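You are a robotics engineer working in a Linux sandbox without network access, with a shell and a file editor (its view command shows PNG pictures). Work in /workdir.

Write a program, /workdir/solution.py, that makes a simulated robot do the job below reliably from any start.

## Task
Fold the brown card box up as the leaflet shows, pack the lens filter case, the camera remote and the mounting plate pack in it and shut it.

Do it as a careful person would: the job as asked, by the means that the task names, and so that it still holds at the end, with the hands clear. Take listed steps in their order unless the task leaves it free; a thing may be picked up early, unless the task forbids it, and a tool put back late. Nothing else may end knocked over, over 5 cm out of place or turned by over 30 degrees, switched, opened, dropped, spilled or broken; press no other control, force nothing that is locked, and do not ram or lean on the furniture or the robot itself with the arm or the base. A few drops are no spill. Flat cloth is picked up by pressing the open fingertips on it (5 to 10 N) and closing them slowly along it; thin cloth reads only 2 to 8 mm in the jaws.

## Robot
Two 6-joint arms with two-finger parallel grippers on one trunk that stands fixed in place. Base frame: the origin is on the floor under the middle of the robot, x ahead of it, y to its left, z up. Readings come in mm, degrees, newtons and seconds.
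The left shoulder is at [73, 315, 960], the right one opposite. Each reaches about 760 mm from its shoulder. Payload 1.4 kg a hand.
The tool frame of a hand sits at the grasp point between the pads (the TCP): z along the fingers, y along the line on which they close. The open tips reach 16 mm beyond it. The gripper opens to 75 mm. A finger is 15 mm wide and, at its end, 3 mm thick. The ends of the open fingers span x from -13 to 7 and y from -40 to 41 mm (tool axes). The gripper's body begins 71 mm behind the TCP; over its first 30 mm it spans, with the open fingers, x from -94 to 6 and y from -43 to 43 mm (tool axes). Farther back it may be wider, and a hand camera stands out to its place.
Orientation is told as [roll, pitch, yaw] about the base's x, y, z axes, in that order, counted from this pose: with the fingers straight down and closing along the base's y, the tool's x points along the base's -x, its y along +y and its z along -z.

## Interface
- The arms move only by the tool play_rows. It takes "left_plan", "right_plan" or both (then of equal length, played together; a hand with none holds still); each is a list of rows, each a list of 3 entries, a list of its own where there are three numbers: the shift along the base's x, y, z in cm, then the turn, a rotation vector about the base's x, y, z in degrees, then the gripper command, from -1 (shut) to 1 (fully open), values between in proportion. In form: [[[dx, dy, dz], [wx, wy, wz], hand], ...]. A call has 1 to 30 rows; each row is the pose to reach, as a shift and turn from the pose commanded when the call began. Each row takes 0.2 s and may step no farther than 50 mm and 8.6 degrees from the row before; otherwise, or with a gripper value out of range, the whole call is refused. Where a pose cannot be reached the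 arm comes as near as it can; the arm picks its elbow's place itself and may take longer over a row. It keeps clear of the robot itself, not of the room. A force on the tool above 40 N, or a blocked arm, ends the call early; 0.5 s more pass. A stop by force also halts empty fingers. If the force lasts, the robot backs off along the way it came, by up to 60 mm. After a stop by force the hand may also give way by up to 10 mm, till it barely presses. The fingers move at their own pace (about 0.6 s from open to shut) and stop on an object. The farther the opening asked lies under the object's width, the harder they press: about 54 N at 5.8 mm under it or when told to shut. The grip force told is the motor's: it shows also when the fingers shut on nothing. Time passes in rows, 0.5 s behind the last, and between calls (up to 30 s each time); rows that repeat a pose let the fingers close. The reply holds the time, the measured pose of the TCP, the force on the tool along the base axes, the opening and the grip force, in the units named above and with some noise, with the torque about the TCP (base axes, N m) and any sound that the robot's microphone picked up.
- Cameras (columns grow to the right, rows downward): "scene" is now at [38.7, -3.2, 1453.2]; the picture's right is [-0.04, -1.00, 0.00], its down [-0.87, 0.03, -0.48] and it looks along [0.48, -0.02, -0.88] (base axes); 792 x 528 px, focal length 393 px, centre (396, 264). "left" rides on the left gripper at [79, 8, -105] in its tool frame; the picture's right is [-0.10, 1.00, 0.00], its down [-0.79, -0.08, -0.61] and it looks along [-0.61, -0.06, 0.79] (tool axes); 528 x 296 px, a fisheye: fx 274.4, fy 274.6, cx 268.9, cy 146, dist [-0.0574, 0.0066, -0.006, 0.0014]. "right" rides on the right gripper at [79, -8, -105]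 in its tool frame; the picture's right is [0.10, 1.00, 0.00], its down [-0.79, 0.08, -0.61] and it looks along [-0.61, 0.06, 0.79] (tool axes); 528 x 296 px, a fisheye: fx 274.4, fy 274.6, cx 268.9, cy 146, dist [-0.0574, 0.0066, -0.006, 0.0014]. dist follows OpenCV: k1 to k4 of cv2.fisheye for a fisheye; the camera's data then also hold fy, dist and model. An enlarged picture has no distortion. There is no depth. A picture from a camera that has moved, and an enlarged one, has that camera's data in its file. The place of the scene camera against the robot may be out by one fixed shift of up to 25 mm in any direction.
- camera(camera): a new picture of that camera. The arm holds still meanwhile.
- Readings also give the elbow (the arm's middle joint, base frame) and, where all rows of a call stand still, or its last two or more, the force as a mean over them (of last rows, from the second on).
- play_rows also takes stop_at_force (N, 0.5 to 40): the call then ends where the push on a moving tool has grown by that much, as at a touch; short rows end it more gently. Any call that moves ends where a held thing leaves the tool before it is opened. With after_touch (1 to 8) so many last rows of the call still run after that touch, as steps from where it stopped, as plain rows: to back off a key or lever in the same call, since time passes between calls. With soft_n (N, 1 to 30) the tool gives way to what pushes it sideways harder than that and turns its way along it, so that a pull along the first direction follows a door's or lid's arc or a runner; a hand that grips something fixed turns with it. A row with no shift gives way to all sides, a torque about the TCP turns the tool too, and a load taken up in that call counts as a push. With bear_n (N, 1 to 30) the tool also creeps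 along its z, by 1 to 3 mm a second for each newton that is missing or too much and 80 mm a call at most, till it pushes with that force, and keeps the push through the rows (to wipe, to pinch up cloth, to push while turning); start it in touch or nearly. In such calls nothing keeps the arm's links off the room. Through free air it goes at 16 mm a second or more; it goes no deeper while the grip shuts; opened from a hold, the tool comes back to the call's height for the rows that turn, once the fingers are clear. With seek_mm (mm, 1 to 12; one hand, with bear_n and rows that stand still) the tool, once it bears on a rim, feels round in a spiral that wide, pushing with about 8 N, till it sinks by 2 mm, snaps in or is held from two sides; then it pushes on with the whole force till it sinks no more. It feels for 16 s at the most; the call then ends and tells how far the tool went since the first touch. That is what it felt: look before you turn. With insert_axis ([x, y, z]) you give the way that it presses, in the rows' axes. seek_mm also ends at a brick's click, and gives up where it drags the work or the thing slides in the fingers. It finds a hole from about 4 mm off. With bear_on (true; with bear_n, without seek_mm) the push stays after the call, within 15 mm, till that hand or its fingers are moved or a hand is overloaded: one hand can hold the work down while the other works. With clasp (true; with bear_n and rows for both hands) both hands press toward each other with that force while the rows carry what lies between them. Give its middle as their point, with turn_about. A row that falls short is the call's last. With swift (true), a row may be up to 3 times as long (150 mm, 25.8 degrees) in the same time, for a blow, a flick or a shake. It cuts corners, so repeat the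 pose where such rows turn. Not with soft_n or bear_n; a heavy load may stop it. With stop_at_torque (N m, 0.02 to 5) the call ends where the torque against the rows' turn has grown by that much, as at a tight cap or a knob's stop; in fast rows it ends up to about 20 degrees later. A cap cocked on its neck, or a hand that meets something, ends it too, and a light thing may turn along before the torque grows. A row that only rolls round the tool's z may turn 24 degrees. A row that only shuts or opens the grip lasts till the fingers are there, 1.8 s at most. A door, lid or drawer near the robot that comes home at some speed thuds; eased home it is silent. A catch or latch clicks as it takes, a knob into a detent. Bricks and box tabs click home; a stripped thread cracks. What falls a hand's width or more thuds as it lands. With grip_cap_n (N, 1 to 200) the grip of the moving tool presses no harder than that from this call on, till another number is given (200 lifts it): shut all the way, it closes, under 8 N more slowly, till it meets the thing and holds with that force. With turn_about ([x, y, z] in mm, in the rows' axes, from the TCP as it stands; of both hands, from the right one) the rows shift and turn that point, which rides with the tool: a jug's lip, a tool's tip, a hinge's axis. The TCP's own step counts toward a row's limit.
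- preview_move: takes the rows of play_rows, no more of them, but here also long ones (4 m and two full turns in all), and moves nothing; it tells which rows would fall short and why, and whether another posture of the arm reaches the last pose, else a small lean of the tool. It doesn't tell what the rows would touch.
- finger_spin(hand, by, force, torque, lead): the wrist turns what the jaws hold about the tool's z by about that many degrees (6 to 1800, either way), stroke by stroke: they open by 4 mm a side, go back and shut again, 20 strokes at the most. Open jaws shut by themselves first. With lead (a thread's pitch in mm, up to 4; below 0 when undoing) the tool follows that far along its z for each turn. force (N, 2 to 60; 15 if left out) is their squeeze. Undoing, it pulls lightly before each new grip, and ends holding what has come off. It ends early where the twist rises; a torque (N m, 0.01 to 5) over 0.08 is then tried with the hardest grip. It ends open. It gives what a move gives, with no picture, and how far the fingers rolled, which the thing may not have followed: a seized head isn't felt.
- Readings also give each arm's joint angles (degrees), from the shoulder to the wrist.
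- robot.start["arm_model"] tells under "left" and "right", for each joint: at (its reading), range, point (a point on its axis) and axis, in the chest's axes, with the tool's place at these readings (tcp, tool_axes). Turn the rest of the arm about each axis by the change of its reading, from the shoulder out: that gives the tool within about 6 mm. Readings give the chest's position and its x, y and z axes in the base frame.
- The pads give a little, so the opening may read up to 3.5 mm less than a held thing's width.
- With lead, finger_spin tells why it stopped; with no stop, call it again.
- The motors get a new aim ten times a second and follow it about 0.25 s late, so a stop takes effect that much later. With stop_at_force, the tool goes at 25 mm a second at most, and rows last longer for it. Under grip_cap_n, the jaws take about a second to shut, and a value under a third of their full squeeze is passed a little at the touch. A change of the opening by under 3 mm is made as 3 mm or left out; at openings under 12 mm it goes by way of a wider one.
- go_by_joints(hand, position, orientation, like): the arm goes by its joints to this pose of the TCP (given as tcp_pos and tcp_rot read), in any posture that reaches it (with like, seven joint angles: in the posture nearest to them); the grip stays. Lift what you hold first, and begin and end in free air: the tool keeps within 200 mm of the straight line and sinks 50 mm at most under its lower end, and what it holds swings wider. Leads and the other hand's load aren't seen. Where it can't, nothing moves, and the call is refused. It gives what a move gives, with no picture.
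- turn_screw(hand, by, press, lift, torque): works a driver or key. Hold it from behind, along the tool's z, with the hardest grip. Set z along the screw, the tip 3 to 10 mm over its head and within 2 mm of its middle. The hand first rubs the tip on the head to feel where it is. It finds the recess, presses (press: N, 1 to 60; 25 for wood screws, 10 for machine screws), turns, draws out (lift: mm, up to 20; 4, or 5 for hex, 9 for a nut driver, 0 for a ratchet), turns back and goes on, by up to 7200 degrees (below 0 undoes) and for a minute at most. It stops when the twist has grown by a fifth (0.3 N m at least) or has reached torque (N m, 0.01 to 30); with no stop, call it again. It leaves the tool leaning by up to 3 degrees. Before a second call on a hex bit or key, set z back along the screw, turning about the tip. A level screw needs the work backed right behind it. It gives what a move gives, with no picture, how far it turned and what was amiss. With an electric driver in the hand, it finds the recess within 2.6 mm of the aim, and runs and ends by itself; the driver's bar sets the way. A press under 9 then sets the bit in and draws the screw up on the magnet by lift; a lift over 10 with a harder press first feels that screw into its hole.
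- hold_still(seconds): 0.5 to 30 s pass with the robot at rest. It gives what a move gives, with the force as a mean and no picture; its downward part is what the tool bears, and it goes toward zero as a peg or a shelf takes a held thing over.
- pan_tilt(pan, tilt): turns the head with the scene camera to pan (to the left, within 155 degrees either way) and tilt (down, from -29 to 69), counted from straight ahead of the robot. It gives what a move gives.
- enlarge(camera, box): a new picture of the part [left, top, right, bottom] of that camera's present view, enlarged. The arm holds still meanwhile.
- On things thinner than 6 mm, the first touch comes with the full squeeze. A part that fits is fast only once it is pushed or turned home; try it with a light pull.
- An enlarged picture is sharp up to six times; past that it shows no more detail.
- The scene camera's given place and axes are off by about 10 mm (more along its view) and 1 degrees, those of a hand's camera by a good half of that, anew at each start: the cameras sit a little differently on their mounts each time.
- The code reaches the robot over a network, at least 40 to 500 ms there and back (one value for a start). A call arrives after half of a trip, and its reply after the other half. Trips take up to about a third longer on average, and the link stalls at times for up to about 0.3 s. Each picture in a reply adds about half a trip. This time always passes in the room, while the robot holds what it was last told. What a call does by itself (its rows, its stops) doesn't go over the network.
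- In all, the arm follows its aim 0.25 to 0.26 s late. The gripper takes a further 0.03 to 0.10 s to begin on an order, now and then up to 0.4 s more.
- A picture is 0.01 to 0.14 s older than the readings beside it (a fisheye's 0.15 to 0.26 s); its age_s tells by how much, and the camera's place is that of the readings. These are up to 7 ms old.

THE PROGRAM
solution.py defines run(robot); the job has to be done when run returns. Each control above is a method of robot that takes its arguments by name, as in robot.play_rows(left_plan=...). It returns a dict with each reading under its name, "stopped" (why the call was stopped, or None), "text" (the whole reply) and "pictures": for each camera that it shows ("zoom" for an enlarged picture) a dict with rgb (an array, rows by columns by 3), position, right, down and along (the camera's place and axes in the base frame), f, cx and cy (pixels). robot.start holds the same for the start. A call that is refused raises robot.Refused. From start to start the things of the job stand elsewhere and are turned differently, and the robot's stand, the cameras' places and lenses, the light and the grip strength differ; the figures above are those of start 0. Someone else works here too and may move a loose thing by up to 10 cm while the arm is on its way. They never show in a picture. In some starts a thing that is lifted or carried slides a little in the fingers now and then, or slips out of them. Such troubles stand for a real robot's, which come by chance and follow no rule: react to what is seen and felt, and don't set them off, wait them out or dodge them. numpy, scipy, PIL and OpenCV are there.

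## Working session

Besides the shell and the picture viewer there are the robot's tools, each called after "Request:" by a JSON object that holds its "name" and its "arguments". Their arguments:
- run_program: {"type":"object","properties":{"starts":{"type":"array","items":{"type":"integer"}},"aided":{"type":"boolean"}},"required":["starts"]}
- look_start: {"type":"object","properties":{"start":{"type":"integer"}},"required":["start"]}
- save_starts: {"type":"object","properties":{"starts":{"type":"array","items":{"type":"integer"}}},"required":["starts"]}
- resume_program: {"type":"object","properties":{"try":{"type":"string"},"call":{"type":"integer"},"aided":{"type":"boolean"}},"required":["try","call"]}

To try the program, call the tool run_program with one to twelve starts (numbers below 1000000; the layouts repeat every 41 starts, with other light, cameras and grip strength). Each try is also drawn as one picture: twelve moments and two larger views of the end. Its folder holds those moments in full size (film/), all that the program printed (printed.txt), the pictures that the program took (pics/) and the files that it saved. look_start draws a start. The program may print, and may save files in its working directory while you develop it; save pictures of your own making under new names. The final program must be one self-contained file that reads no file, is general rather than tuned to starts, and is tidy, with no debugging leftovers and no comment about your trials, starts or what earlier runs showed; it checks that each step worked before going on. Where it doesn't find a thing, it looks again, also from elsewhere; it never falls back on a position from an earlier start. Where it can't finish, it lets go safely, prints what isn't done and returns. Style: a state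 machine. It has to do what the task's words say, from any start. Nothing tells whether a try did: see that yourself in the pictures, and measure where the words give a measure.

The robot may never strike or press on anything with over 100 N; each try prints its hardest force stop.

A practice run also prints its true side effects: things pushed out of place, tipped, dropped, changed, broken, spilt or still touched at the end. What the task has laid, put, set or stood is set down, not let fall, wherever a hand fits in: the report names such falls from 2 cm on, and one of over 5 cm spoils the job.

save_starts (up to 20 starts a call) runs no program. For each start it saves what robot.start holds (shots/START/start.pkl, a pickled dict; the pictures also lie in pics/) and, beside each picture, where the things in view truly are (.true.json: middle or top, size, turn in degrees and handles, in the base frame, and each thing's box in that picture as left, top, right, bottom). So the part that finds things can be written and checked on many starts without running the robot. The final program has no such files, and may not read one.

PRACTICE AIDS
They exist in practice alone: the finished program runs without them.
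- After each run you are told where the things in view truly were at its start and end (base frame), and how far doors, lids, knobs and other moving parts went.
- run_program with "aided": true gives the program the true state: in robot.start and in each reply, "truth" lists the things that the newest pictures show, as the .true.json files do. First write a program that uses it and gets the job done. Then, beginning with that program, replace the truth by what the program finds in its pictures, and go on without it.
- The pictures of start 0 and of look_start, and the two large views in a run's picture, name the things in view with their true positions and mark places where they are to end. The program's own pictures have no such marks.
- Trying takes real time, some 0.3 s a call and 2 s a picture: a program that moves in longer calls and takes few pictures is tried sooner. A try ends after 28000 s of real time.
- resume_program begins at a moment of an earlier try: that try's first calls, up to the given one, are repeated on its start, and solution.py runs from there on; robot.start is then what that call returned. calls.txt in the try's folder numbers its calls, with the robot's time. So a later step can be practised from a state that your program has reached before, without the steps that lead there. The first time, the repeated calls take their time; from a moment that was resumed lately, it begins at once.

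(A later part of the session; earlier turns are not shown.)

```bash
cd /workdir && cat src/c_model.py && sed -n 1,330p src/d_vision.py
```

```text
# ---------------------------------------------------------------------------------------------
# The box and the things to pack
# ---------------------------------------------------------------------------------------------

HALF = 91.6
WALL = 59.0
LID = 173.0
CARD = 3.0

ITEMS = {"lens filter case": (54, 54), "camera remote": (34, 82), "mounting plate pack": (44, 66)}
ITEM_HEIGHT = 16.0


def item_corners(name, place):
    width, depth = ITEMS[name]
    return place.world(grid((-width / 2, width / 2), (-depth / 2, depth / 2), (0, ITEM_HEIGHT)))


def both_sides(points):
    """A closed outline from its half at a > 0."""
    return points + [(-a, b) for a, b in points[::-1]]


def panel_table():
    """For each panel: its parent, a point on its crease, the way inward from there, its outline."""
    panels = {
        "floor": (None, (0, 0), (0, 1), both_sides([(HALF, -HALF), (HALF, HALF)])),
        "front": ("floor", (0, HALF), (0, -1), both_sides([(HALF, HALF), (HALF, 150.6)])),
        "top": ("front", (0, 150.6), (0, -1), both_sides([(89, 150.6), (89, 157.4)])),
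        "inner": ("top", (0, 157.4), (0, -1), both_sides([(88, 157.4), (86, 214.5)])),
        "back": ("floor", (0, -HALF), (0, 1), both_sides([(HALF, -150.7), (HALF, -HALF)])),
        "lid": ("back", (0, -150.7), (0, 1), both_sides([(87.5, -323.7), (87.5, -150.7)])),
        "flap": ("lid", (0, -323.7), (0, 1), both_sides([(70.5, -374), (82.5, -323.7)])),
    }
    ear = [(94.5, 88.4), (149, 88.4), (149, 127), (137.5, 147.7), (94.5, 147.7)]
    wing = [(87, -157.4), (102, -161), (116, -174), (128, -192), (138, -212.5), (138, -296.5), (87, -316.5)]
    for name, sign in (("near", -1), ("far", 1)):
        side = [(HALF, -88.4), (150.8, -88.4), (150.8, 88.4), (HALF, 88.4)]
        panels[name] = ("floor", (sign * HALF, 0), (-sign, 0), [(sign * a, b) for a, b in side])
        panels[name + " wing"] = ("lid", (sign * 87, -255), (-sign, 0), [(sign * a, b) for a, b in wing])
        for end, way in ((" front ear", 1), (" back ear", -1)):
            panels[name + end] = (name, (sign * 120, way * 88.4), (0, -way), [(sign * a, way * b) for a, b in ear])
    return panels


PANELS = panel_table()
PARENTS = [list(PANELS).index(parent) for parent, *_ in PANELS.values() if parent]
CREASE_POINTS = np.array([(*point, 0) for _, point, _, _ in PANELS.values()], float)
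CREASE_AXES = np.array([turn(2, atand(inward[1], inward[0])) for _, _, inward, _ in PANELS.values()])
SOLIDS = np.array([[(a, b, z) for a, b in (outline * 2)[:7] for z in (-CARD / 2, CARD / 2)]
                   for *_, outline in PANELS.values()])
SIDES = ("near", "far")
EARS = ("near front ear", "far front ear", "far back ear", "near back ear")
DEPTH = {"near": WALL, "far": WALL, "inner": 57, "near wing": 51, "far wing": 51, "flap": 50}
PLAY = {"near": (-55, 55), "far": (-55, 55), "inner": (16, 20),
        "near wing": (-25, 25), "far wing": (-25, 25), "flap": (25, 45)}


class Box:
    """Where the box is and how far each panel is folded."""

    def __init__(self, place, angles=None):
        self.place = place
        self.angles = dict.fromkeys(PANELS, 0.0) | (angles or {})

    def changed(self, place=None, **angles):
        return Box(place or self.place, self.angles | angles)

    def transforms(self):
        """For each panel, the turn and shift that take it from the flat blank into the robot's frame."""
        folds = CREASE_AXES @ turn(1, vec(*map(self.angles.get, PANELS))) @ np.swapaxes(CREASE_AXES, 1, 2)
        turns, shifts = [self.place.axes], [self.place.point(0, 0, CARD / 2)]
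        for parent, fold, pivot in zip(PARENTS, folds[1:], CREASE_POINTS[1:]):
            turns.append(turns[parent] @ fold)
            shifts.append(shifts[parent] + (turns[parent] - turns[-1]) @ pivot)
        return np.array(turns), np.array(shifts)

    def solids(self):
        """The panels' corners in the robot's frame."""
        turns, shifts = self.transforms()
        return SOLIDS @ np.swapaxes(turns, 1, 2) + shifts[:, None]

    def standing(self):
        """The parts of the panels that rise above the things and may hide them."""
        solids = self.solids()
        return np.maximum(solids[solids[..., 2].max(axis=1) > TABLE + 30], (-np.inf, -np.inf, TABLE + 20))

    def corners(self):
        return self.solids().reshape(-1, 3)


def ray(angle):
    """The direction (u, z) of a panel that is folded up by this angle."""
    return vec(-cosd(angle), sind(angle))


def on_inner_wall(fold, distance):
    """A point (u, z) on the outside of the inner wall, rolled over the upright front wall."""
    top = max(5, fold - 115)
    return vec(0, CARD / 2 + WALL) + 6.8 * ray(90 + top) + distance * ray(90 + fold) + CARD / 2 * ray(fold)


def on_lid(back, lid, distance, inside=0):
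    """A point (u, z) on the lid, seen from the back wall's crease."""
    return (vec(0, CARD / 2) + WALL * ray(back) + distance * ray(back + lid)
            + inside * ray(back + lid + 90))


# ---------------------------------------------------------------------------------------------
# Pictures
# ---------------------------------------------------------------------------------------------

CELL = 3.0
GROUND = grid(np.arange(120, 900, CELL), np.arange(-810, 810, CELL), [TABLE]).reshape(260, 540, 3)


def ground_cells(points):
    return (points[..., :2] - GROUND[0, 0, :2]) / CELL


def ground_mask(outlines, margin):
    mask = np.zeros(GROUND.shape[:2], np.uint8)
    for outline in outlines:
        cv2.fillConvexPoly(mask, cv2.convexHull(np.int32(np.round(ground_cells(outline)[:, ::-1]))), 1)
    return cv2.dilate(mask, disc(margin / CELL))


class View:
    """A picture and its camera, in the rig's frame."""

    def __init__(self, picture, sign):
        flip = vec(1, sign, 1)
        smooth = cv2.GaussianBlur(np.float32(picture["rgb"][:, ::sign]), (0, 0), 0.7)
        red, green, blue = np.moveaxis(np.log(smooth + 8), -1, 0)
        self.light, self.redness, self.greenness = (red + green + blue) / 3, red - green, green - (red + blue) / 2
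        self.warmth = red - blue + np.log((285 - smooth[..., 2]) / (285 - smooth[..., 0])) / 2
        self.size = vec(*red.shape[::-1])
        self.position = flip * picture["position"]
        self.axes = np.stack([sign * flip * picture["right"], flip * picture["down"], flip * picture["along"]], axis=1)
        self.focal = picture["f"]
        self.centre = vec(picture["cx"] if sign > 0 else self.size[0] - picture["cx"], picture["cy"]) - 0.5
        self.fisheye = picture.get("dist")

    def project(self, points):
        local = (points - self.position) @ self.axes
        flat, depth = local[..., :2], local[..., 2]
        if self.fisheye is None:
            return self.centre + self.focal * flat / np.maximum(depth, 1)[..., None]
        radius = length(flat) + 1e-9
        angle = np.minimum(np.arctan2(radius, depth), 1.5)
        bent = angle * np.polyval([*self.fisheye[::-1], 1], angle**2)
        return self.centre + self.focal * flat * (bent / radius)[..., None]

    def shows(self, points, shut_fingers=True):
        """Whether points lie in the picture and, for a hand's camera, clear of the fingers."""
        pixels = self.project(points)
        inside = ((pixels > 1) & (pixels < self.size - 2)).all(axis=-1)
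        if self.fisheye is not None and shut_fingers:
            across, down = np.moveaxis((pixels - self.centre) / self.focal, -1, 0)
            inside &= (np.hypot(across, down) < 0.98) & (abs(across) > np.minimum(down + 0.29, 0.65))
        return inside

    def sample(self, image, points):
        pixels = np.float32(self.project(points))
        rows = pixels.reshape(-1, pixels.shape[-2], 2)
        values = cv2.remap(image, rows, None, cv2.INTER_LINEAR, borderMode=cv2.BORDER_REPLICATE)
        return values.reshape(pixels.shape[:-1])

    def pixel_size(self, point):
        return length(point - self.position) / self.focal

    def silhouette(self, solids):
        """A mask of convex solids that are given by their corners."""
        mask = np.zeros(self.light.shape, np.uint8)
        for corners in np.int32(16 * self.project(solids)):
            cv2.fillConvexPoly(mask, cv2.convexHull(corners), 1, shift=4)
        return mask

    def from_ground(self, image):
        """A map of the table as this camera would see it."""
        corners = GROUND[[0, 0, -1, -1], [0, -1, -1, 0]]
        warp = cv2.getPerspectiveTransform(np.float32(ground_cells(corners)[:, ::-1]), np.float32(self.project(corners)))
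        return cv2.warpPerspective(image, warp, self.light.shape[::-1], borderMode=cv2.BORDER_REPLICATE)


def disc(radius):
    return cv2.getStructuringElement(cv2.MORPH_ELLIPSE, (2 * round(radius) + 1,) * 2)


def covered(image, mask):
    return cv2.mean(image, mask)[0] * cv2.countNonZero(mask)


def best_place(score, place, step, turning):
    """The place near a given one that scores highest."""
    simplex = np.vstack([np.zeros(3), np.diag([step, step, turning])])
    result = optimize.minimize(lambda shift: -score(place.shifted(*shift)), simplex[0], method="Nelder-Mead",
                               options={"initial_simplex": simplex, "xatol": 0.15, "fatol": np.inf, "maxfev": 150})
    return place.shifted(*result.x)


# ---------------------------------------------------------------------------------------------
# The flat blank, and the cameras and arms measured against it
# ---------------------------------------------------------------------------------------------

def cut_edges(spacing):
    """Points along the blank's outline, the way outward from each, and the panel that each is on."""
    outlines = [np.array([(a, b, 0) for a, b in panel[3]], float) for panel in PANELS.values()]
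    rows = []
    for index, outline in enumerate(outlines):
        for start, end in zip(outline, np.roll(outline, -1, axis=0)):
            out = np.cross(unit(end - start), UP)
            out *= np.sign(out @ (start - outline.mean(axis=0)))
            count = round(length(end - start) / spacing)
            rows += [(start + (end - start) * (step + 0.5) / count, out, index) for step in range(count)]
    points, outs, panels = map(np.array, zip(*rows))
    free = np.min([outside(points + 7 * outs, outline) for outline in outlines], axis=0) > 0
    return points[free], outs[free], panels[free]


EDGE_POINTS, EDGE_OUTS, EDGE_PANELS = cut_edges(6)
FLUTED = (abs(EDGE_OUTS[:, 0]) > 0.6) & np.isin(EDGE_PANELS, [
    index for index, name in enumerate(PANELS) if name.startswith(("near", "far"))])


def find_table_edge(view, box):
    """The x at which the floor gives way to the table."""
    warmth = view.sample(view.warmth, GROUND)
    drop = np.clip(warmth[:-4] - warmth[4:], -0.1, 0.5) * (1 - ground_mask(box.solids(), 15)[2:-2])
    x = GROUND[2:-2, 0, 0]
    return x[np.argmax(drop[:, abs(GROUND[0, :, 1]) < 450].mean(axis=1) * (x < box.place.x - 50))]


def find_blank(view):
    """The place at which the flat blank's outline fits the picture best, and how well."""
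    warmth = view.sample(view.warmth, GROUND)
    places, scores = [], []
    for yaw in range(-75, 76, 3):
        kernel = np.zeros((281, 281), np.float32)
        for offset in (-14, -9, -4, 4, 9, 14):
            cells = np.int32(np.round((EDGE_POINTS + offset * EDGE_OUTS) @ turn(2, yaw).T / CELL)) + 140
            np.add.at(kernel, (cells[:, 0], cells[:, 1]), -np.sign(offset) / (3 * len(cells)))
        _, score, _, (column, row) = cv2.minMaxLoc(cv2.filter2D(warmth, -1, kernel))
        places.append(Place(*GROUND[row, column, :2], yaw))
        scores.append(score)
    return places[np.argmax(scores)], max(scores)


def card_colours(view, place):
    """The warmth of the card and of the table, taken on both sides of the flat blank's outline."""
    shown = view.shows(place.world(EDGE_POINTS))
    inside, beyond = (view.sample(view.warmth, place.world(EDGE_POINTS + offset * EDGE_OUTS))[shown]
                      for offset in (-10, 10))
    return np.percentile(inside, 60), np.percentile(beyond, 40)


def card_map(view, card, table):
    """From 1 on brown card to -1 on the table."""
    span = np.clip(card - table, 0.5, 0.85)
    return np.float32(np.clip(4 * (view.warmth - table) / span - 2, -1, 1))


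def match_outline(view, place, reach):
    """Points of the blank's outline, the way across it, how far that way the picture has it, and how clearly."""
    points, outs = place.world(EDGE_POINTS), EDGE_OUTS @ place.axes.T
    points[:, 2] += CARD * (((points - view.position) * outs).sum(-1) > 0)
    shown = view.shows(points)
    points, outs = points[shown], outs[shown]
    across = unit(np.cross(points - view.position, np.cross(outs, UP)))
    across *= np.sign((across * outs).sum(-1))[:, None]
    step = max(0.5, reach / 12)
    offsets = step * np.arange(-round(reach / step) - 4, round(reach / step) + 5)
    card = card_map(view, *card_colours(view, place))
    profiles = view.sample(card, points[:, None] + across[:, None] * offsets[:, None])
    drops = ndimage.correlate1d(profiles, vec(1, 1.5, 1.5, 1, 0, -1, -1.5, -1.5, -1) / 10, axis=1)[:, 3:-3]
    best = 1 + np.argmax(drops[:, 1:-1] - 0.2 * abs(offsets[4:-4]) / reach, axis=1)
    before, peak, after = (drops[np.arange(len(best)), best + k] for k in (-1, 0, 1))
    fraction = np.clip((after - before) / (2 * np.maximum(2 * peak - before - after, 1e-3)), -0.5, 0.5)
    return points, across, offsets[best + 3] + step * fraction, np.clip(2 * peak - 0.3, 0, 1)


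def locate_camera(view, place, reach, spread):
    """Move a view's camera so that it sees the flat blank where the picture shows it.

    Gives the covariance of the camera's shift and turn, and the share of the outline that fits.
    """
    position, axes = view.position, view.axes
    prior, change = np.diag(np.repeat(spread, 3) ** -2.0), np.zeros(6)
    for reach in np.geomspace(reach, 3, 8):
        if view.shows(place.world(EDGE_POINTS)).sum() < 20:
            return np.linalg.inv(prior), 0.0
        points, across, offsets, clarity = match_outline(view, place, reach)
        slopes = -np.hstack([across, np.radians(np.cross(points - view.position, across))])
        step = np.zeros(6)
        for _ in range(4):
            misses = offsets - slopes @ step
            weights = clarity / (1 + (misses / (reach / 4 + 0.3))**2)**2 / 1.5**2
            information = slopes.T @ (weights[:, None] * slopes) + prior
            step = np.linalg.solve(information, slopes.T @ (weights * offsets) - prior @ change)
        change += step
        view.position, view.axes = position + change[:3], rotation(change[3:]) @ axes
    return np.linalg.inv(information), np.mean((clarity > 0.3) & (abs(misses) < 1.5))


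class HandCamera:
    """Pictures of the flat blank from one hand. They show how its arm and its camera's mount are off."""

    SPREAD = np.concatenate([(1.5, 2, 2, 3, 3, 3), [1.5] * 6, [5] * 3, [0.6] * 3])
    MIDDLE = vec(0, 20, 90, 70, 0, 0)

    def __init__(self, hand, view, told):
        self.hand, self.lens = hand, view
        self.offset, self.mount = (view.position - told.position) @ told.axes, told.axes.T @ view.axes
        self.errors = np.zeros(len(self.SPREAD))
        self.views, self.poses, self.weights = [], [], []

    def viewpoints(self, box, count):
        """Poses above the blank that show much of its outline and differ widely in their joint angles."""
        random, outline = np.random.default_rng(0), box.place.world(EDGE_POINTS)
        poses, joints = [], []
        for a, b, z, yaw, tilt_x, tilt_y in random.uniform((-150, -380, 75, 0, -30, -30), (130, 230, 110, 360, 30, 30), (2500, 6)):
            axes = rotation(vec(tilt_x, tilt_y, 0)) @ turn(2, yaw) @ FINGERS_DOWN
            tip = box.place.point(a, b, z)
            pose, body = aim(self.hand, tip, axes, 0), tip + HAND_BODY @ axes.T
            angles, margin = inverse_kinematics(self.hand, pose.position, axes)
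            if margin > 10 and tip[0] > 290 and (body > (230, -np.inf, TABLE + 90)).all() and body[:, 0].max() < box.place.x + 170:
                self.lens.position, self.lens.axes = self.camera(pose, self.errors)
                if (self.lens.shows(outline) & (length(outline - self.lens.position) < 380)).sum() > 70:
                    poses.append(pose)
                    joints.append(angles * (2, 2, 1, 1, 1.5, 0.5))
        chosen, joints = [0], np.array(joints)
        while len(chosen) < min(count, len(poses)):
            chosen.append(np.argmax(length(joints[:, None] - joints[chosen]).min(axis=1)))
        return [poses[index] for index in sorted(chosen, key=lambda index: joints[index, 5])]

    def all_poses(self):
        return Pose(np.array([pose.position for pose in self.poses]), np.array([pose.axes for pose in self.poses]))

    def arm(self, errors):
        return Arm(self.hand, errors[:6] - errors[6:12] * self.MIDDLE / 100, 1 + errors[6:12] / 100)

    def camera(self, told, errors):
        tool = self.arm(errors).true(told)
        return tool.position + tool.axes @ (self.offset + errors[12:15]), tool.axes @ rotation(errors[15:]) @ self.mount

    def locate(self, place, reach, spread):
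        self.weights = []
        for view, position, axes in zip(self.views, *self.camera(self.all_poses(), self.errors)):
            view.position, view.axes = position, axes
            covariance, fit = locate_camera(view, place, reach, spread)
            covariance += np.diag(np.repeat((1, 0.2), 3) ** 2)
            self.weights.append((fit > 0.5) * np.linalg.inv(np.linalg.cholesky(covariance)))

    def misses(self, errors, place, other_place):
        """How far the cameras, carried from one place of the blank to another, lie from where the arm has them."""
        position, axes = self.camera(self.all_poses(), errors)
        seen = place.world(other_place.local(position)) - [view.position for view in self.views]
        turns = place.axes @ other_place.axes.T @ axes @ [view.axes.T for view in self.views]
        misses = np.hstack([seen, Rotation.from_matrix(turns).as_rotvec(degrees=True)])
        return np.concatenate([np.einsum("nij,nj->ni", self.weights, misses).ravel(), errors / self.SPREAD])


def calibrate_arms(cameras, first_place):
    """Fit the errors of both arms to their pictures, and give the blank's place that goes with them."""
    place, values = first_place, np.zeros(3 + 2 * len(HandCamera.SPREAD))

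    def misses(values):
        parts = [camera.misses(errors, place, first_place.shifted(*values[:3]))
                 for camera, errors in zip(cameras, np.split(values[3:], 2))]
        return np.concatenate(parts + [values[:3] / (15, 15, 1.5)])

    for reach, spread in ((45, (25, 4)), (24, (15, 4)), (10, (15, 4))):
        for camera in cameras:
            camera.locate(place, reach, spread)
        values = optimize.least_squares(misses, values, loss="cauchy", f_scale=2.5, max_nfev=25).x
        place = first_place.shifted(*values[:3])
        for camera, errors in zip(cameras, np.split(values[3:], 2)):
            camera.errors = errors
    return place


# ---------------------------------------------------------------------------------------------
# Finding the box and the things
# ---------------------------------------------------------------------------------------------

CHAINS = (("front", "top", "inner"), ("back", "lid", "flap"))


class BoxFit:
    """Fits the box to a picture: its silhouette to the card's colour, its cut edges to their flutes.

    Sharp steps of colour count double, as sunlit card throws a soft brown glow on the table.
    Nothing counts where the background itself has the card's colour.
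    """

    def __init__(self, view, colours, background, former):
        self.view, self.former = view, former
        self.pixel = view.pixel_size(former.place.origin)
        fine, coarse = (cv2.GaussianBlur(view.warmth, (0, 0), size / self.pixel) for size in (0.6, 8))
        card = (card_map(view, *colours) + 2 * np.clip((fine - coarse) / 0.12, -1, 1)) / 3
        self.trust = (1 - view.from_ground(background)) / 2
        self.card = self.trust * (card - 1 + self.trust) * (view.greenness > -0.15)
        corners = np.sqrt(np.maximum(cv2.cornerMinEigenVal(view.light, 3), 0))
        self.flutes = np.clip(cv2.GaussianBlur(corners, (0, 0), 1.0) / 0.04, 0, 1)

    def score(self, box):
        turns, shifts = box.transforms()
        panels = EDGE_PANELS[FLUTED]
        edges = np.einsum("nij,nj->ni", turns[panels], EDGE_POINTS[FLUTED]) + shifts[panels]
        mask = self.view.silhouette(SOLIDS @ np.swapaxes(turns, 1, 2) + shifts[:, None])
        return covered(self.card, mask) * self.pixel**2 + 40 * self.view.sample(self.flutes, edges).sum()

    def quality(self, box):
        """The step across the silhouette's outline, from 0 to 1."""
        mask, band = self.view.silhouette(box.solids()), disc(5 / self.pixel)
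        within, around = mask - cv2.erode(mask, band), cv2.dilate(mask, band) - mask
        step = cv2.mean(self.card, within)[0] - cv2.mean(self.card, around)[0]
        return step / 2 / max(cv2.mean(self.trust, around)[0], 0.5)

    def slide(self, box, step):
        return box.changed(best_place(lambda place: self.score(box.changed(place)), box.place, step, step / 3))

    def fold(self, box, ranges, doubt=0):
        """The best of all combinations of angles. Doubt is the price of leaving the former ones."""
        trials = [box.changed(**dict(zip(ranges, angles))) for angles in grid(*ranges.values())]
        change = np.array([sum(abs(trial.angles[name] - self.former.angles[name]) for name in ranges) for trial in trials])
        return trials[np.argmax([self.score(trial) for trial in trials] - doubt * np.log1p(change / 3))]

    def search(self, box, expected):
        """Try the expected ranges of angles: together for panels that hang on one another, then singly."""
        for chain in CHAINS:
            names = [name for name in chain if name in expected]
            if len(names) > 1:
                box = self.fold(box, {name: np.linspace(*expected[name], 20 if len(names) == 2 else 9) for name in names})
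        for name, (low, high) in expected.items():
            box = self.fold(box, {name: np.arange(low, high + 1, 1.5)})
```

```bash
cd /workdir && sed -n 330,568p src/d_vision.py
```

```text
            box = self.fold(box, {name: np.arange(low, high + 1, 1.5)})
        return box

    def polish(self, box, expected):
        for name in list(PANELS)[1:]:
            low, high = expected.get(name, (0, max(self.former.angles[name] + 5, 96)))
            for reach, step in ((24, 2), (1.5, 0.5)):
                angles = np.unique(np.clip(box.angles[name] + np.arange(-reach, reach + step, step), low, high))
                box = self.fold(box, {name: angles}, 0 if name in expected else 60)
        return box

    def fit(self, places, expected):
        guess = self.former.changed(**{name: np.mean(limits) for name, limits in expected.items()})
        box = max((self.slide(guess.changed(place), 12) for place in places), key=self.score)
        for step in (6, 3):
            box = self.slide(self.search(box, expected), step)
        return self.slide(self.polish(box, expected), 1.5)


def ring(radius, count=8):
    return radius * turn(2, np.arange(count) * 360 / count)[..., 0]


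class ItemFit:
    """Finds a thing in a picture: the case by its green, the pack by its red, the remote by its buttons."""

    BUTTONS = np.array([(0, 25.5, ITEM_HEIGHT), (-8.3, 2.5, ITEM_HEIGHT), (8.3, 2.5, ITEM_HEIGHT), (0, -15.5, ITEM_HEIGHT)])
    PROBES = BUTTONS[:, None] + vec(1.45, 1, 1, 1)[:, None, None] * np.vstack([ring(2.2), ring(6.8)])

    def __init__(self, view, name, box):
        self.view, self.name, self.buttons = view, name, name == "camera remote"
        self.tone = {"lens filter case": np.clip(np.minimum(view.greenness - 0.09, 0.04 - view.redness), -0.07, 0.3),
                     "mounting plate pack": np.clip(np.minimum(-view.greenness - 0.08, view.redness - 0.3), -0.07, 0.3),
                     "camera remote": view.redness}[name]
        self.hidden = view.silhouette(box.standing())
        self.colour = None

    def tune(self, seed):
        """Map the colour from -1 for a spot's surroundings to 1 for the spot. What the box may hide counts as 0."""
        within, around = (self.view.sample(self.tone, seed + np.vstack([ring(radius, 24) for radius in radii]))
                          for radii in ((10, 16, 22), (52, 60)))
        level = max(0, 0.7 * np.median(around) + 0.3 * np.percentile(within, 70))
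        self.colour = np.float32(np.clip((self.tone - level) / 0.07, self.hidden - 1.0, 1))

    def marks(self, place):
        """How well each of the remote's buttons stands out from the colourless ring around it."""
        probes = place.world(self.PROBES)
        values = np.vstack([self.view.sample(self.tone, probes[0]), -self.view.sample(self.view.light, probes[1:])])
        tint = np.maximum(0, abs(self.view.sample(self.view.greenness, probes[:, 8:])) - 0.08)
        return np.tanh((values[:, :8].mean(axis=1)[:, None] - values[:, 8:]) / 0.5) - 4 * tint

    def mask(self, place):
        return self.view.silhouette(item_corners(self.name, place)[None])

    def score(self, place):
        return self.marks(place).mean() if self.buttons else covered(self.colour, self.mask(place))

    def quality(self, place):
        if self.buttons:
            marks = np.sort(self.marks(place), axis=1)[:, 1:5].mean(axis=1)
            return min(marks.mean() - 0.12, 2 * marks.min())
        mask, pixel = self.mask(place), self.view.pixel_size(place.origin)
        around = cv2.dilate(mask, disc(10 / pixel)) - cv2.dilate(mask, disc(4 / pixel))
        within, beyond = self.colour[mask > 0], self.colour[around > 0]
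        if not beyond.size:
            return 0.0
        return (within > 0.45).sum() / max(np.count_nonzero(within), within.size / 2) - 2 * (beyond > 0).mean()

    def seeds(self, region):
        """Spots within a region of the ground map that have the thing's colour and about its size."""
        size, least, count = (5, 0.04, 24) if self.buttons else (18, 0.01, 4)
        top = self.view.sample(self.tone, GROUND + ITEM_HEIGHT * UP)
        blobs = cv2.GaussianBlur(top, (0, 0), size / CELL) - cv2.GaussianBlur(top, (0, 0), 2 * size / CELL)
        peaks = (blobs == cv2.dilate(blobs, disc(2 * size / CELL))) & (blobs > least) & (region > 0)
        peaks &= self.view.shows(GROUND, shut_fingers=False)
        return GROUND[peaks][np.argsort(-blobs[peaks])[:count]] + ITEM_HEIGHT * UP

    def fit(self, seed):
        """The place near a seed at which the thing fits best, and the quality of that fit."""
        if self.buttons:
            places = [Place(*(seed - turn(2, yaw) @ self.BUTTONS[0])[:2], yaw) for yaw in range(0, 360, 8)]
        else:
            self.tune(seed)
            places = [best_place(self.score, Place(*seed[:2], yaw), 6, 10) for yaw in range(0, 180, 30)]
        place = best_place(self.score, max(places, key=self.score), 3, 6)
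        return place, self.quality(place)

    def find(self, region):
        """Places that may be the thing's, the likeliest first."""
        fits = sorted(map(self.fit, self.seeds(region)), key=lambda fit: -fit[1])
        return [place for place, quality in fits if quality > 0.3]


class Eyes:
    """All that the job knows of the table comes from here."""

    def __init__(self, rig):
        self.rig = rig
        self.head, self.cameras, self.last_seen = None, {}, {}
        self.colours, self.background, self.room, self.table_edge = None, None, None, None

    def picture(self, camera):
        real = camera if camera == "scene" else self.rig.real(camera)
        return self.rig.call("camera", camera=real)["pictures"][real]

    def from_head(self, picture):
        view = View(picture, self.rig.sign)
        view.position, view.axes = self.head.position, self.head.axes
        return view

    def from_hand(self, hand):
        view, camera = View(self.picture(hand), self.rig.sign), self.cameras[hand]
        view.position, view.axes = camera.camera(self.rig.told(hand), camera.errors)
        return view

    def enlarged(self, points, margin):
        pixels, size = self.head.project(points) + 0.5, self.head.size
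        if self.rig.sign < 0:
            pixels[:, 0] = size[0] - pixels[:, 0]
        needed = np.ptp(pixels, axis=0) + 2 * margin / self.head.pixel_size(points.mean(axis=0))
        half = size * np.clip((needed / size).max(), 1 / 6, 1) / 2
        middle = np.clip((pixels.min(axis=0) + pixels.max(axis=0)) / 2, half, size - half)
        box = [round(value) for value in (*(middle - half), *(middle + half))]
        return self.from_head(self.rig.call("enlarge", camera="scene", box=box)["pictures"]["zoom"])

    def blank(self):
        """Find the flat blank, and mirror the rig if its front wall points to the right."""
        for pan, tilt in ((0, 55), (0, 62), (15, 48), (-15, 48)):
            self.rig.call("pan_tilt", pan=pan, tilt=tilt)
            picture = self.picture("scene")
            places, scores = zip(*(find_blank(View(picture, sign * self.rig.sign)) for sign in (1, -1)))
            if scores[1] > scores[0]:
                self.rig.mirror()
            self.head, box = View(picture, self.rig.sign), Box(places[np.argmax(scores)])
            if self.align_head(box, 24) > 0.5:
                return box
        raise Stuck("the flat blank is not to be seen")

    def align_head(self, box, reach):
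        view = self.enlarged(box.corners(), 40)
        fit = locate_camera(view, box.place, reach, (25, 1.5))[1]
        self.head.position, self.head.axes = view.position, view.axes
        self.colours = card_colours(view, box.place)
        return fit

    def survey(self):
        """Find the blank, and measure the arms and all cameras against it while it lies still."""
        for _ in range(3):
            box = self.blank()
            for hand in HANDS:
                camera = self.cameras[hand] = HandCamera(hand, View(self.picture(hand), self.rig.sign), self.rig.told(hand))
                self.rig.move(**{hand: [jaws(0)]})
                for pose in camera.viewpoints(box, 18):
                    self.rig.travel(hand, pose)
                    self.rig.wait(0.5)
                    camera.views.append(View(self.picture(hand), self.rig.sign))
                    camera.poses.append(self.rig.told(hand))
                self.rig.park()
            former = self.head.project(box.corners())
            if self.align_head(box, 8) < 0.5 or length(self.head.project(box.corners()) - former).max() > 1.5:
                continue
            place = calibrate_arms(self.cameras.values(), box.place)
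            if min(np.any(camera.weights, axis=(1, 2)).sum() for camera in self.cameras.values()) >= 8:
                self.rig.arms = {hand: camera.arm(camera.errors) for hand, camera in self.cameras.items()}
                self.head.position = place.world(box.place.local(self.head.position))
                self.head.axes = place.axes @ box.place.axes.T @ self.head.axes
                self.map_table(Box(place))
                return Box(place)
        raise Stuck("the arms cannot be measured against the blank")

    def map_table(self, box):
        """Note what the table looks like without the blank and the things, and where it has room."""
        view = self.from_head(self.picture("scene"))
        self.table_edge = find_table_edge(view, box)
        items = [item_corners(name, item) for name, item in self.items(box).items()]
        taken, beyond_edge = ground_mask([*box.solids(), *items], 20) > 0, GROUND[..., 0] < self.table_edge + 6
        card = cv2.dilate(view.sample(card_map(view, *self.colours), GROUND), disc(1))
        self.background = np.float32(np.where(beyond_edge, 1, np.where(taken, -1, card)))
        warmth = view.sample(view.warmth, GROUND)
        table = ~taken & ~beyond_edge & (GROUND[..., 0] < box.place.x + 150) & (abs(GROUND[..., 1]) < 450)
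        strange = (warmth > np.percentile(warmth[table], 90) + 0.12) | (view.sample(view.greenness, GROUND) > 0.1)
        strange = cv2.morphologyEx(np.uint8(strange & ~taken | beyond_edge), cv2.MORPH_OPEN, disc(2))
        parts = ndimage.label(cv2.morphologyEx(1 - strange, cv2.MORPH_OPEN, disc(8)))[0]
        self.room = CELL * ndimage.distance_transform_edt(parts == np.argmax(np.bincount(parts[table])[1:]) + 1)

    def room_at(self, points):
        """How far points lie from the table's edges and from whatever stands on it for good."""
        return ndimage.map_coordinates(self.room, np.moveaxis(ground_cells(points), -1, 0), order=1)

    def box(self, former, goal, expected):
        """The box as it is now. It may have gone to a goal, and some of its angles may have changed within ranges."""
        places = [former.place] + ([goal] if goal else [])
        for margin in (35, 150, 300):
            limits = [former.changed(place, **{name: ends[end] for name, ends in expected.items()})
                      for place in places for end in (0, 1)]
            view = self.enlarged(np.concatenate([box.corners() for box in limits]), margin)
            fit = BoxFit(view, self.colours, self.background, former)
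            box = fit.fit(places, expected)
            if fit.quality(box) > 0.5 and view.shows(box.corners()).all():
                return box
            places = places + [box.place]
        raise Stuck("the box is not to be seen as expected")

    def table_views(self):
        """Ever closer views of the whole table, the last ones from the hands."""
        yield self.from_head(self.picture("scene"))
        for y in (300, -300):
            yield self.enlarged(grid((200, 800), (y - 340, y + 340), [TABLE]), 0)
        for hand, side in zip(HANDS, (1, -1)):
            for y, yaw in ((330, -80), (430, 0), (330, 70), (120, -90)):
                tip = vec(400, side * y, TABLE + 235)
                self.rig.travel(hand, aim(hand, tip, tilted_into_reach(hand, tip, turn(2, side * yaw) @ FINGERS_DOWN)))
                self.rig.move(**{hand: [jaws(0)]}, rest=2)
                view = self.from_hand(hand)
                self.rig.park()
                yield view

    def search(self, name, box):
        """Look for a thing all over the table. What the head finds has to bear a close look."""
        region = np.uint8((GROUND[..., 0] > self.table_edge) & (abs(GROUND[..., 1]) < 680))
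        for view in self.table_views():
            for place in ItemFit(view, name, box).find(region):
                found = place if view.fisheye else self.item(name, place, box)
                if found:
                    return found
        raise Stuck(f"the {name} is not to be seen")

    def items(self, box):
        """The places of the three things."""
        for name in ITEMS:
            former = self.last_seen.get(name)
            self.last_seen[name] = former and self.item(name, former, box) or self.search(name, box)
        return dict(self.last_seen)

    def item(self, name, near, box, hand=None):
        """A close look from the head or a hand for a thing near a place. None if it is not there."""
        corners = item_corners(name, near)
        view = self.from_hand(hand) if hand else self.enlarged(corners, 40)
        return next(iter(ItemFit(view, name, box).find(ground_mask([corners], 20))), None)
```

```bash
cd /workdir && cat src/f_job.py
```

```text
# ---------------------------------------------------------------------------------------------
# The job
# ---------------------------------------------------------------------------------------------

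STARTED = 13
EDGE_ON = 55
WING_PEAKS = (158, 163, 168)
PRY_OFFSETS = (0, -6, 0, 5, -11, -5, 9)
IN_BOX = {"lens filter case": (44, -23), "camera remote": (-24, 31), "mounting plate pack": (-35, -25)}
ROOM_IN_BOX = vec(-82, -84), vec(82, 76)


def work_places(edge):
    """Where the arms can do each part of the job, on a table whose near edge is at this x."""
    return {
        "near": Place(max(395, edge + 182), 140, 10),
        "far": Place(np.clip(edge + 180, 370, 410), 140, 10),
        "tray": Place(np.clip(edge + 180, 390, 410), 140, 10),
        "near wing": Place(max(450, edge + 215), 50, -13),
        "lid": Place(np.clip(edge + 125, 450, 460), 50, -13),
        "back": Place(np.clip(edge + 100, 420, 435), 130, 0),
        "right hand": Place(np.clip(edge + 80, 400, 425), 10, 0),
    }


class Job:
    """A state machine: each state looks, acts on what it sees and names the state that follows."""

    def __init__(self, robot):
        self.rig = Rig(robot)
        self.hands = Hands(self.rig)
        self.eyes = Eyes(self.rig)
        self.box = None
        self.places = {}
        self.unconfirmed = {}
        self.misses = dict.fromkeys(PANELS, 0)
        self.state = "survey"
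        self.states = {
            "survey": (self.survey, "find the blank"),
            "sides": (self.fold_sides, "fold the sides up"),
            "ears": (self.fold_ears, "turn the ears in"),
            "front": (self.fold_front, "roll the front wall in"),
            "lid panels": (self.fold_lid_panels, "fold the lid's wings and flap"),
            "back": (self.fold_back, "raise the back wall"),
            "pack": (self.pack, "pack the things"),
            "shut": (self.shut, "shut the box"),
        }

    def run(self):
        try:
            while self.state != "done":
                self.state = self.states[self.state][0]()
            print("The box is folded, packed and shut.")
        except (Stuck, self.rig.robot.Refused) as trouble:
            self.let_go()
            names = list(self.states)
            left = [self.states[name][1] for name in names[names.index(self.state):]]
            print(f"Stopped: {trouble}. Not done: {'; '.join(left)}.")

    def let_go(self):
        try:
            self.rig.park()
        except self.rig.robot.Refused:
            pass

    def look(self, place=None, **expected):
        """See the box anew. Angles that the last move should have changed are given as ranges."""
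        self.rig.park()
        box = self.eyes.box(self.box, place, expected)
        for name, item in self.eyes.last_seen.items():
            if self.within_walls(item):
                spot = box.place.world(self.box.place.local(item.origin))
                self.eyes.last_seen[name] = Place(*spot[:2], item.yaw + box.place.yaw - self.box.place.yaw)
        self.box = box
        return box

    def survey(self):
        self.rig.park()
        self.box = self.eyes.survey()
        self.places = work_places(self.eyes.table_edge)
        return "sides"

    def bring(self, goal, tolerance=(15, 5)):
        """Move the box to a place on the table, after taking loose things out of its way."""
        self.clear_way(goal)
        for _ in range(4):
            if self.box.place.near(goal, *tolerance):
                return
            if max(self.box.angles["near"], self.box.angles["far"]) > 60:
                self.hands.carry(self.box, goal)
            else:
                self.hands.drag(self.box.place, goal, self.eyes.table_edge)
            self.look(goal)
        if not self.box.place.near(goal, 30, 10):
            raise Stuck("the box does not slide to its place")

    def swept(self, *places):
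        return np.concatenate([self.box.changed(place).corners() for place in (self.box.place,) + places])

    def within_walls(self, item):
        return abs(self.box.place.local(item.origin)[:2]).max() < HALF

    def clear_way(self, goal):
        for _ in range(8):
            items = self.eyes.items(self.box)
            blocking = [name for name, item in items.items() if not self.within_walls(item)
                        and outside(item_corners(name, item), self.swept(goal)).min() < 22]
            if not blocking:
                return
            self.set_aside(blocking[0], items)
        raise Stuck("a thing stays in the box's way")

    def obstacles(self, name, items):
        """A function that tells how deep points of a hand would reach into things other than this one."""
        solids = [item_corners(other, item) for other, item in items.items() if other != name] + list(self.box.solids())

        def depth(points):
            far_out = (points[..., 2] > TABLE + 30) & (points[..., 0] > self.eyes.table_edge + 250)
            result = np.where(far_out & (self.eyes.room_at(points) < 10), 5.0, 0.0)
            for solid in solids:
                low = points[..., 2] < solid[:, 2].max() + 5
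                if low.any():
                    result[low] = np.maximum(result[low], 6 - outside(points[low], solid))
            return np.minimum(result, 12)
        return depth

    def take(self, plane, name, item):
        """Pick a thing up if the hand's camera finds it in place, or if the head has twice seen it there."""
        self.hands.reach_for(plane, name)
        seen = self.eyes.item(name, item, self.box, plane.hand)
        if seen and length(seen.origin - item.origin) < 15 and abs(wrap(seen.yaw - item.yaw, 90)) < 12:
            plane.origin = seen.origin
        elif length(self.unconfirmed.get(name, 0) - item.origin) > 5:
            self.unconfirmed[name] = item.origin
            self.rig.lift(plane.hand, 40)
            return False
        return self.hands.pick(plane, name)

    def set_aside(self, name, items):
        """Move a thing to a free spot beside the work, within easy reach."""
        item = items[name]
        leans = (0, 10, -10, 20, -20, 30, 38, 44)
        plane, cost = self.hands.grips(name, item, self.obstacles(name, items), leans, (0, 12, -12, 24, -24))[0]
        if cost > IN_REACH + 6:
            shift = self.free_way(name, items, plane.hand)
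            half = np.min(vec(*ITEMS[name]) / 2 / np.maximum(abs(unit(shift) @ item.axes)[:2], 0.01))
            self.slide(name, item, shift, (-half - 7, 0, half - 12))
        elif self.take(plane, name, item):
            self.deliver(plane, self.free_spot(name, items, plane), name, 30)
        self.look()

    def slide(self, name, item, shift, starts):
        plane, roll, start = self.hands.raking_way(item, shift, starts)
        self.hands.reach_for(plane, name, roll)
        plane.origin = (self.eyes.item(name, item, self.box, plane.hand) or item).origin
        self.hands.rake(plane, roll, start, length(shift))

    def deliver(self, source, target, name, height):
        if self.hands.put(source, target, name, height):
            self.eyes.last_seen[name] = Place(*target.origin[:2], atand(target.inward[1], target.inward[0]))

    def crowding(self, name, items, spots, places):
        """By how much spots for a thing lack room from the box at some places, from other things and from edges."""
        short = np.maximum(0, 85 - outside(spots, self.swept(*places))) + np.maximum(0, 65 - self.eyes.room_at(spots))
        for other, item in items.items():
            if other != name:
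                short += np.maximum(0, 105 - length(spots - item.origin))
        return short

    def free_way(self, name, items, hand):
        """A shift that brings a thing nearer to a shoulder and keeps it clear of the rest."""
        start = items[name].origin
        turns = np.arange(-50, 51, 10)
        shifts = 110 * turn(2, turns) @ unit((SHOULDER[hand] - start) * (1, 1, 0))
        crowding = sum(self.crowding(name, items, start + share * shifts, ()) for share in (0.5, 1))
        return easiest(shifts, crowding + 0.5 * abs(turns))[0]

    def free_spot(self, name, items, plane):
        """The plane in which to set a held thing down, square to the arm and out of the box's way."""
        spots = grid(np.arange(270, 600, 15), np.arange(-600, 601, 15), [TABLE])
        spots = spots[abs(length((spots - SHOULDER[plane.hand])[:, :2]) - 370) < 130]
        first = {"sides": 0, "ears": 2, "front": 2, "lid panels": 3}.get(self.state, 5)
        crowding = self.crowding(name, items, spots, list(self.places.values())[first:6])
        targets = [Plane(self.rig, plane.hand, spot, np.cross(UP, unit((spot - SHOULDER[plane.hand]) * (1, 1, 0))), side, plane.lean)
                   for spot in spots for side in (1, -1)]
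        tips, axes = map(np.array, zip(*(target.keys(((0, 2, 0), (0, 85, 0))) for target in targets)))
        costs = np.repeat(crowding + 0.02 * length(spots - plane.origin), 2) + strain(plane.hand, tips, axes)
        costs += np.maximum(0, 50 - clearance(tips, axes).min(axis=1))
        return easiest(targets, costs)[0]

    def pry(self, name, hand):
        """Pry at a panel. After a miss, the fingers land a little differently."""
        before = self.box.angles[name]
        offset = PRY_OFFSETS[self.misses[name] % len(PRY_OFFSETS)]
        self.hands.pry(self.box, name, hand, self.eyes.table_edge, offset)
        self.misses[name] += self.look(**{name: (0, 45)}).angles[name] < max(before + 2, 5)

    def stand_up(self, name, hand, start, finish, least):
        """Pry a panel off the table at one place, and fold it at another until it rests upright."""
        missed = False
        for _ in range(14):
            angle = self.box.angles[name]
            if angle >= least:
                return
            if angle < STARTED + 12 * missed:
                self.bring(start)
                self.pry(name, hand)
                missed = False
            else:
                self.clear_way(finish)
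                missed = not self.hands.fold_over(self.box, name, hand, finish)
                opposite = [side for side in SIDES if name in SIDES and self.box.angles[side] > 60]
                self.look(finish, **dict.fromkeys(opposite, (55, 95)) | {name: (0, 100)})
                if not missed and EDGE_ON < self.box.angles[name] < least:
                    self.look(**{name: (least, 100)})
        if self.box.angles[name] < least - 5:
            raise Stuck(f"the {name} panel does not stay up")

    def crease_wing(self, name, least):
        """Press a standing wing over, ever farther, until it rests at an angle."""
        for peak in WING_PEAKS:
            if self.box.angles[name] >= least:
                return
            self.bring(self.places["lid"], (25, 7))
            self.hands.flatten(self.box, name, "right", peak)
            self.look(**{name: (70, 110)})

    def fold_sides(self):
        places = self.places
        if self.box.place.x < 400:
            self.stand_up("far", "left", places["far"], places["far"], 74)
        self.stand_up("near", "left", places["near"], places["tray"], 74)
        self.stand_up("far", "left", places["far"], places["tray"], 74)
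        return "ears"

    def fold_ears(self):
        for _ in range(4):
            ears = [name for name in EARS if self.box.angles[name] < 72]
            if not ears:
                return "front"
            self.bring(self.places["tray"])
            hold = self.hands.hold("right", self.box.place, 0, -305, 10, lean=(0, -25))
            for name in ears:
                self.hands.turn_ear(self.box, name)
            self.hands.unhold(hold)
            self.look(**dict.fromkeys(ears, (0, 110)), near=(70, 100), far=(70, 100))
        raise Stuck("an ear does not stay in")

    def fold_front(self):
        missed, silent = False, 0
        for _ in range(16):
            self.bring(self.places["tray"], (20, 6))
            angles = self.box.angles
            if angles["front"] > 28:
                clicked = self.hands.roll_front(self.box)
                if clicked:
                    self.box = self.box.changed(front=90, top=83, inner=97, near=90, far=90)
                    self.look()
                else:
                    self.look(front=(20, 92), top=(0, 90), inner=(0, 100), near=(60, 92), far=(60, 92))
                silent += not clicked
                if self.box.angles["front"] > 82 and (clicked or silent > 3):
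                    return "lid panels"
            elif angles["inner"] + angles["top"] < STARTED + 12 * missed:
                self.pry("inner", "left")
                missed = False
            else:
                missed = not self.hands.lift_front(self.box)
                self.look(front=(0, 70), inner=(0, 70))
        raise Stuck("the front wall's tabs do not click in")

    def fold_lid_panels(self):
        """A wing only goes into the box if it rests at a right angle or more."""
        places = self.places
        for name, start in (("near wing", places["near wing"]), ("far wing", places["lid"])):
            self.stand_up(name, "right", start, places["lid"], 65)
            self.crease_wing(name, 90)
        self.stand_up("flap", "right", places["lid"], places["lid"], 73)
        for name in ("near wing", "far wing"):
            self.crease_wing(name, 88)
        return "back"

    def fold_back(self):
        self.bring(self.places["back"])
        for _ in range(3):
            self.hands.raise_back(self.box)
            self.look(back=(0, 60), lid=(0, 30))
            if self.box.angles["back"] + self.box.angles["lid"] > 33:
                return "pack"
        raise Stuck("the back wall does not rise")

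    def pack(self):
        for _ in range(16):
            items = self.eyes.items(self.box)
            loose = [name for name, item in items.items() if not self.within_walls(item)]
            if loose:
                self.pack_one(min(loose, key=lambda name: -items[name].y), items)
            elif not self.box.place.near(self.places["back"], 20, 6):
                self.bring(self.places["back"])
            elif not any(self.clear_of_walls(name, item) for name, item in items.items()):
                return "shut"
        raise Stuck("a thing does not get into the box")

    def clear_of_walls(self, name, item):
        """Slide a packed thing inward if it lies where a wing or the flap has to go, and tell whether it did."""
        corners = self.box.place.local(item_corners(name, item))[:, :2]
        excess = corners - np.clip(corners, *ROOM_IN_BOX)
        if not excess.any():
            return False
        shift = -excess.sum(axis=0) / 4
        self.slide(name, item, self.box.place.vector(*(shift + 10 * unit(shift))), (0,))
        self.look()
        return True

    def way_in(self, name, items, place):
        """The cost of packing a thing into the box at a place, and the planes in which to take it and set it down."""
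        options = []
        for plane, cost in self.hands.grips(name, items[name], self.obstacles(name, items), (10, 20, 25)):
            target = Plane(self.rig, plane.hand, place.point(*IN_BOX[name], CARD), place.vector(0, 1), 1, plane.lean)
            options.append((max(cost, strain(plane.hand, *target.keys(((0, 0, 0), (0, 85, 0))))), plane, target))
        return min(options, key=lambda option: option[0])

    def pack_one(self, name, items):
        item = items[name]
        cost, plane, target = self.way_in(name, items, self.box.place)
        if cost > IN_REACH:
            for place in (self.places["back"], self.places["right hand"]):
                if self.way_in(name, items, place)[0] < IN_REACH - 5 and not self.box.place.near(place, 15, 5):
                    return self.bring(place)
            return self.set_aside(name, items)
        if self.take(plane, name, item):
            beyond_lid = self.box.place.local(item.origin)[1] < -HALF
            height = self.box.corners()[:, 2].max() - TABLE + 30 if beyond_lid else 85
            self.deliver(plane, target, name, height)
            target.go(self.hands.aloft(target, target, 0, height + 15).raised(0, self.rig.width(plane.hand)))
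        self.look()

    def shut(self):
        for _ in range(5):
            if self.box.angles["back"] + self.box.angles["lid"] > 160:
                self.hands.press_lid(self.box)
            else:
                self.bring(self.places["back"], (20, 6))
                self.hands.shut_lid(self.box)
            angles = self.look(back=(20, 92), lid=(0, 96), flap=(40, 104)).angles
            if angles["back"] > 78 and angles["back"] + angles["lid"] > 174:
                return "done"
        raise Stuck("the lid does not stay shut")


def run(robot):
    Job(robot).run()
```

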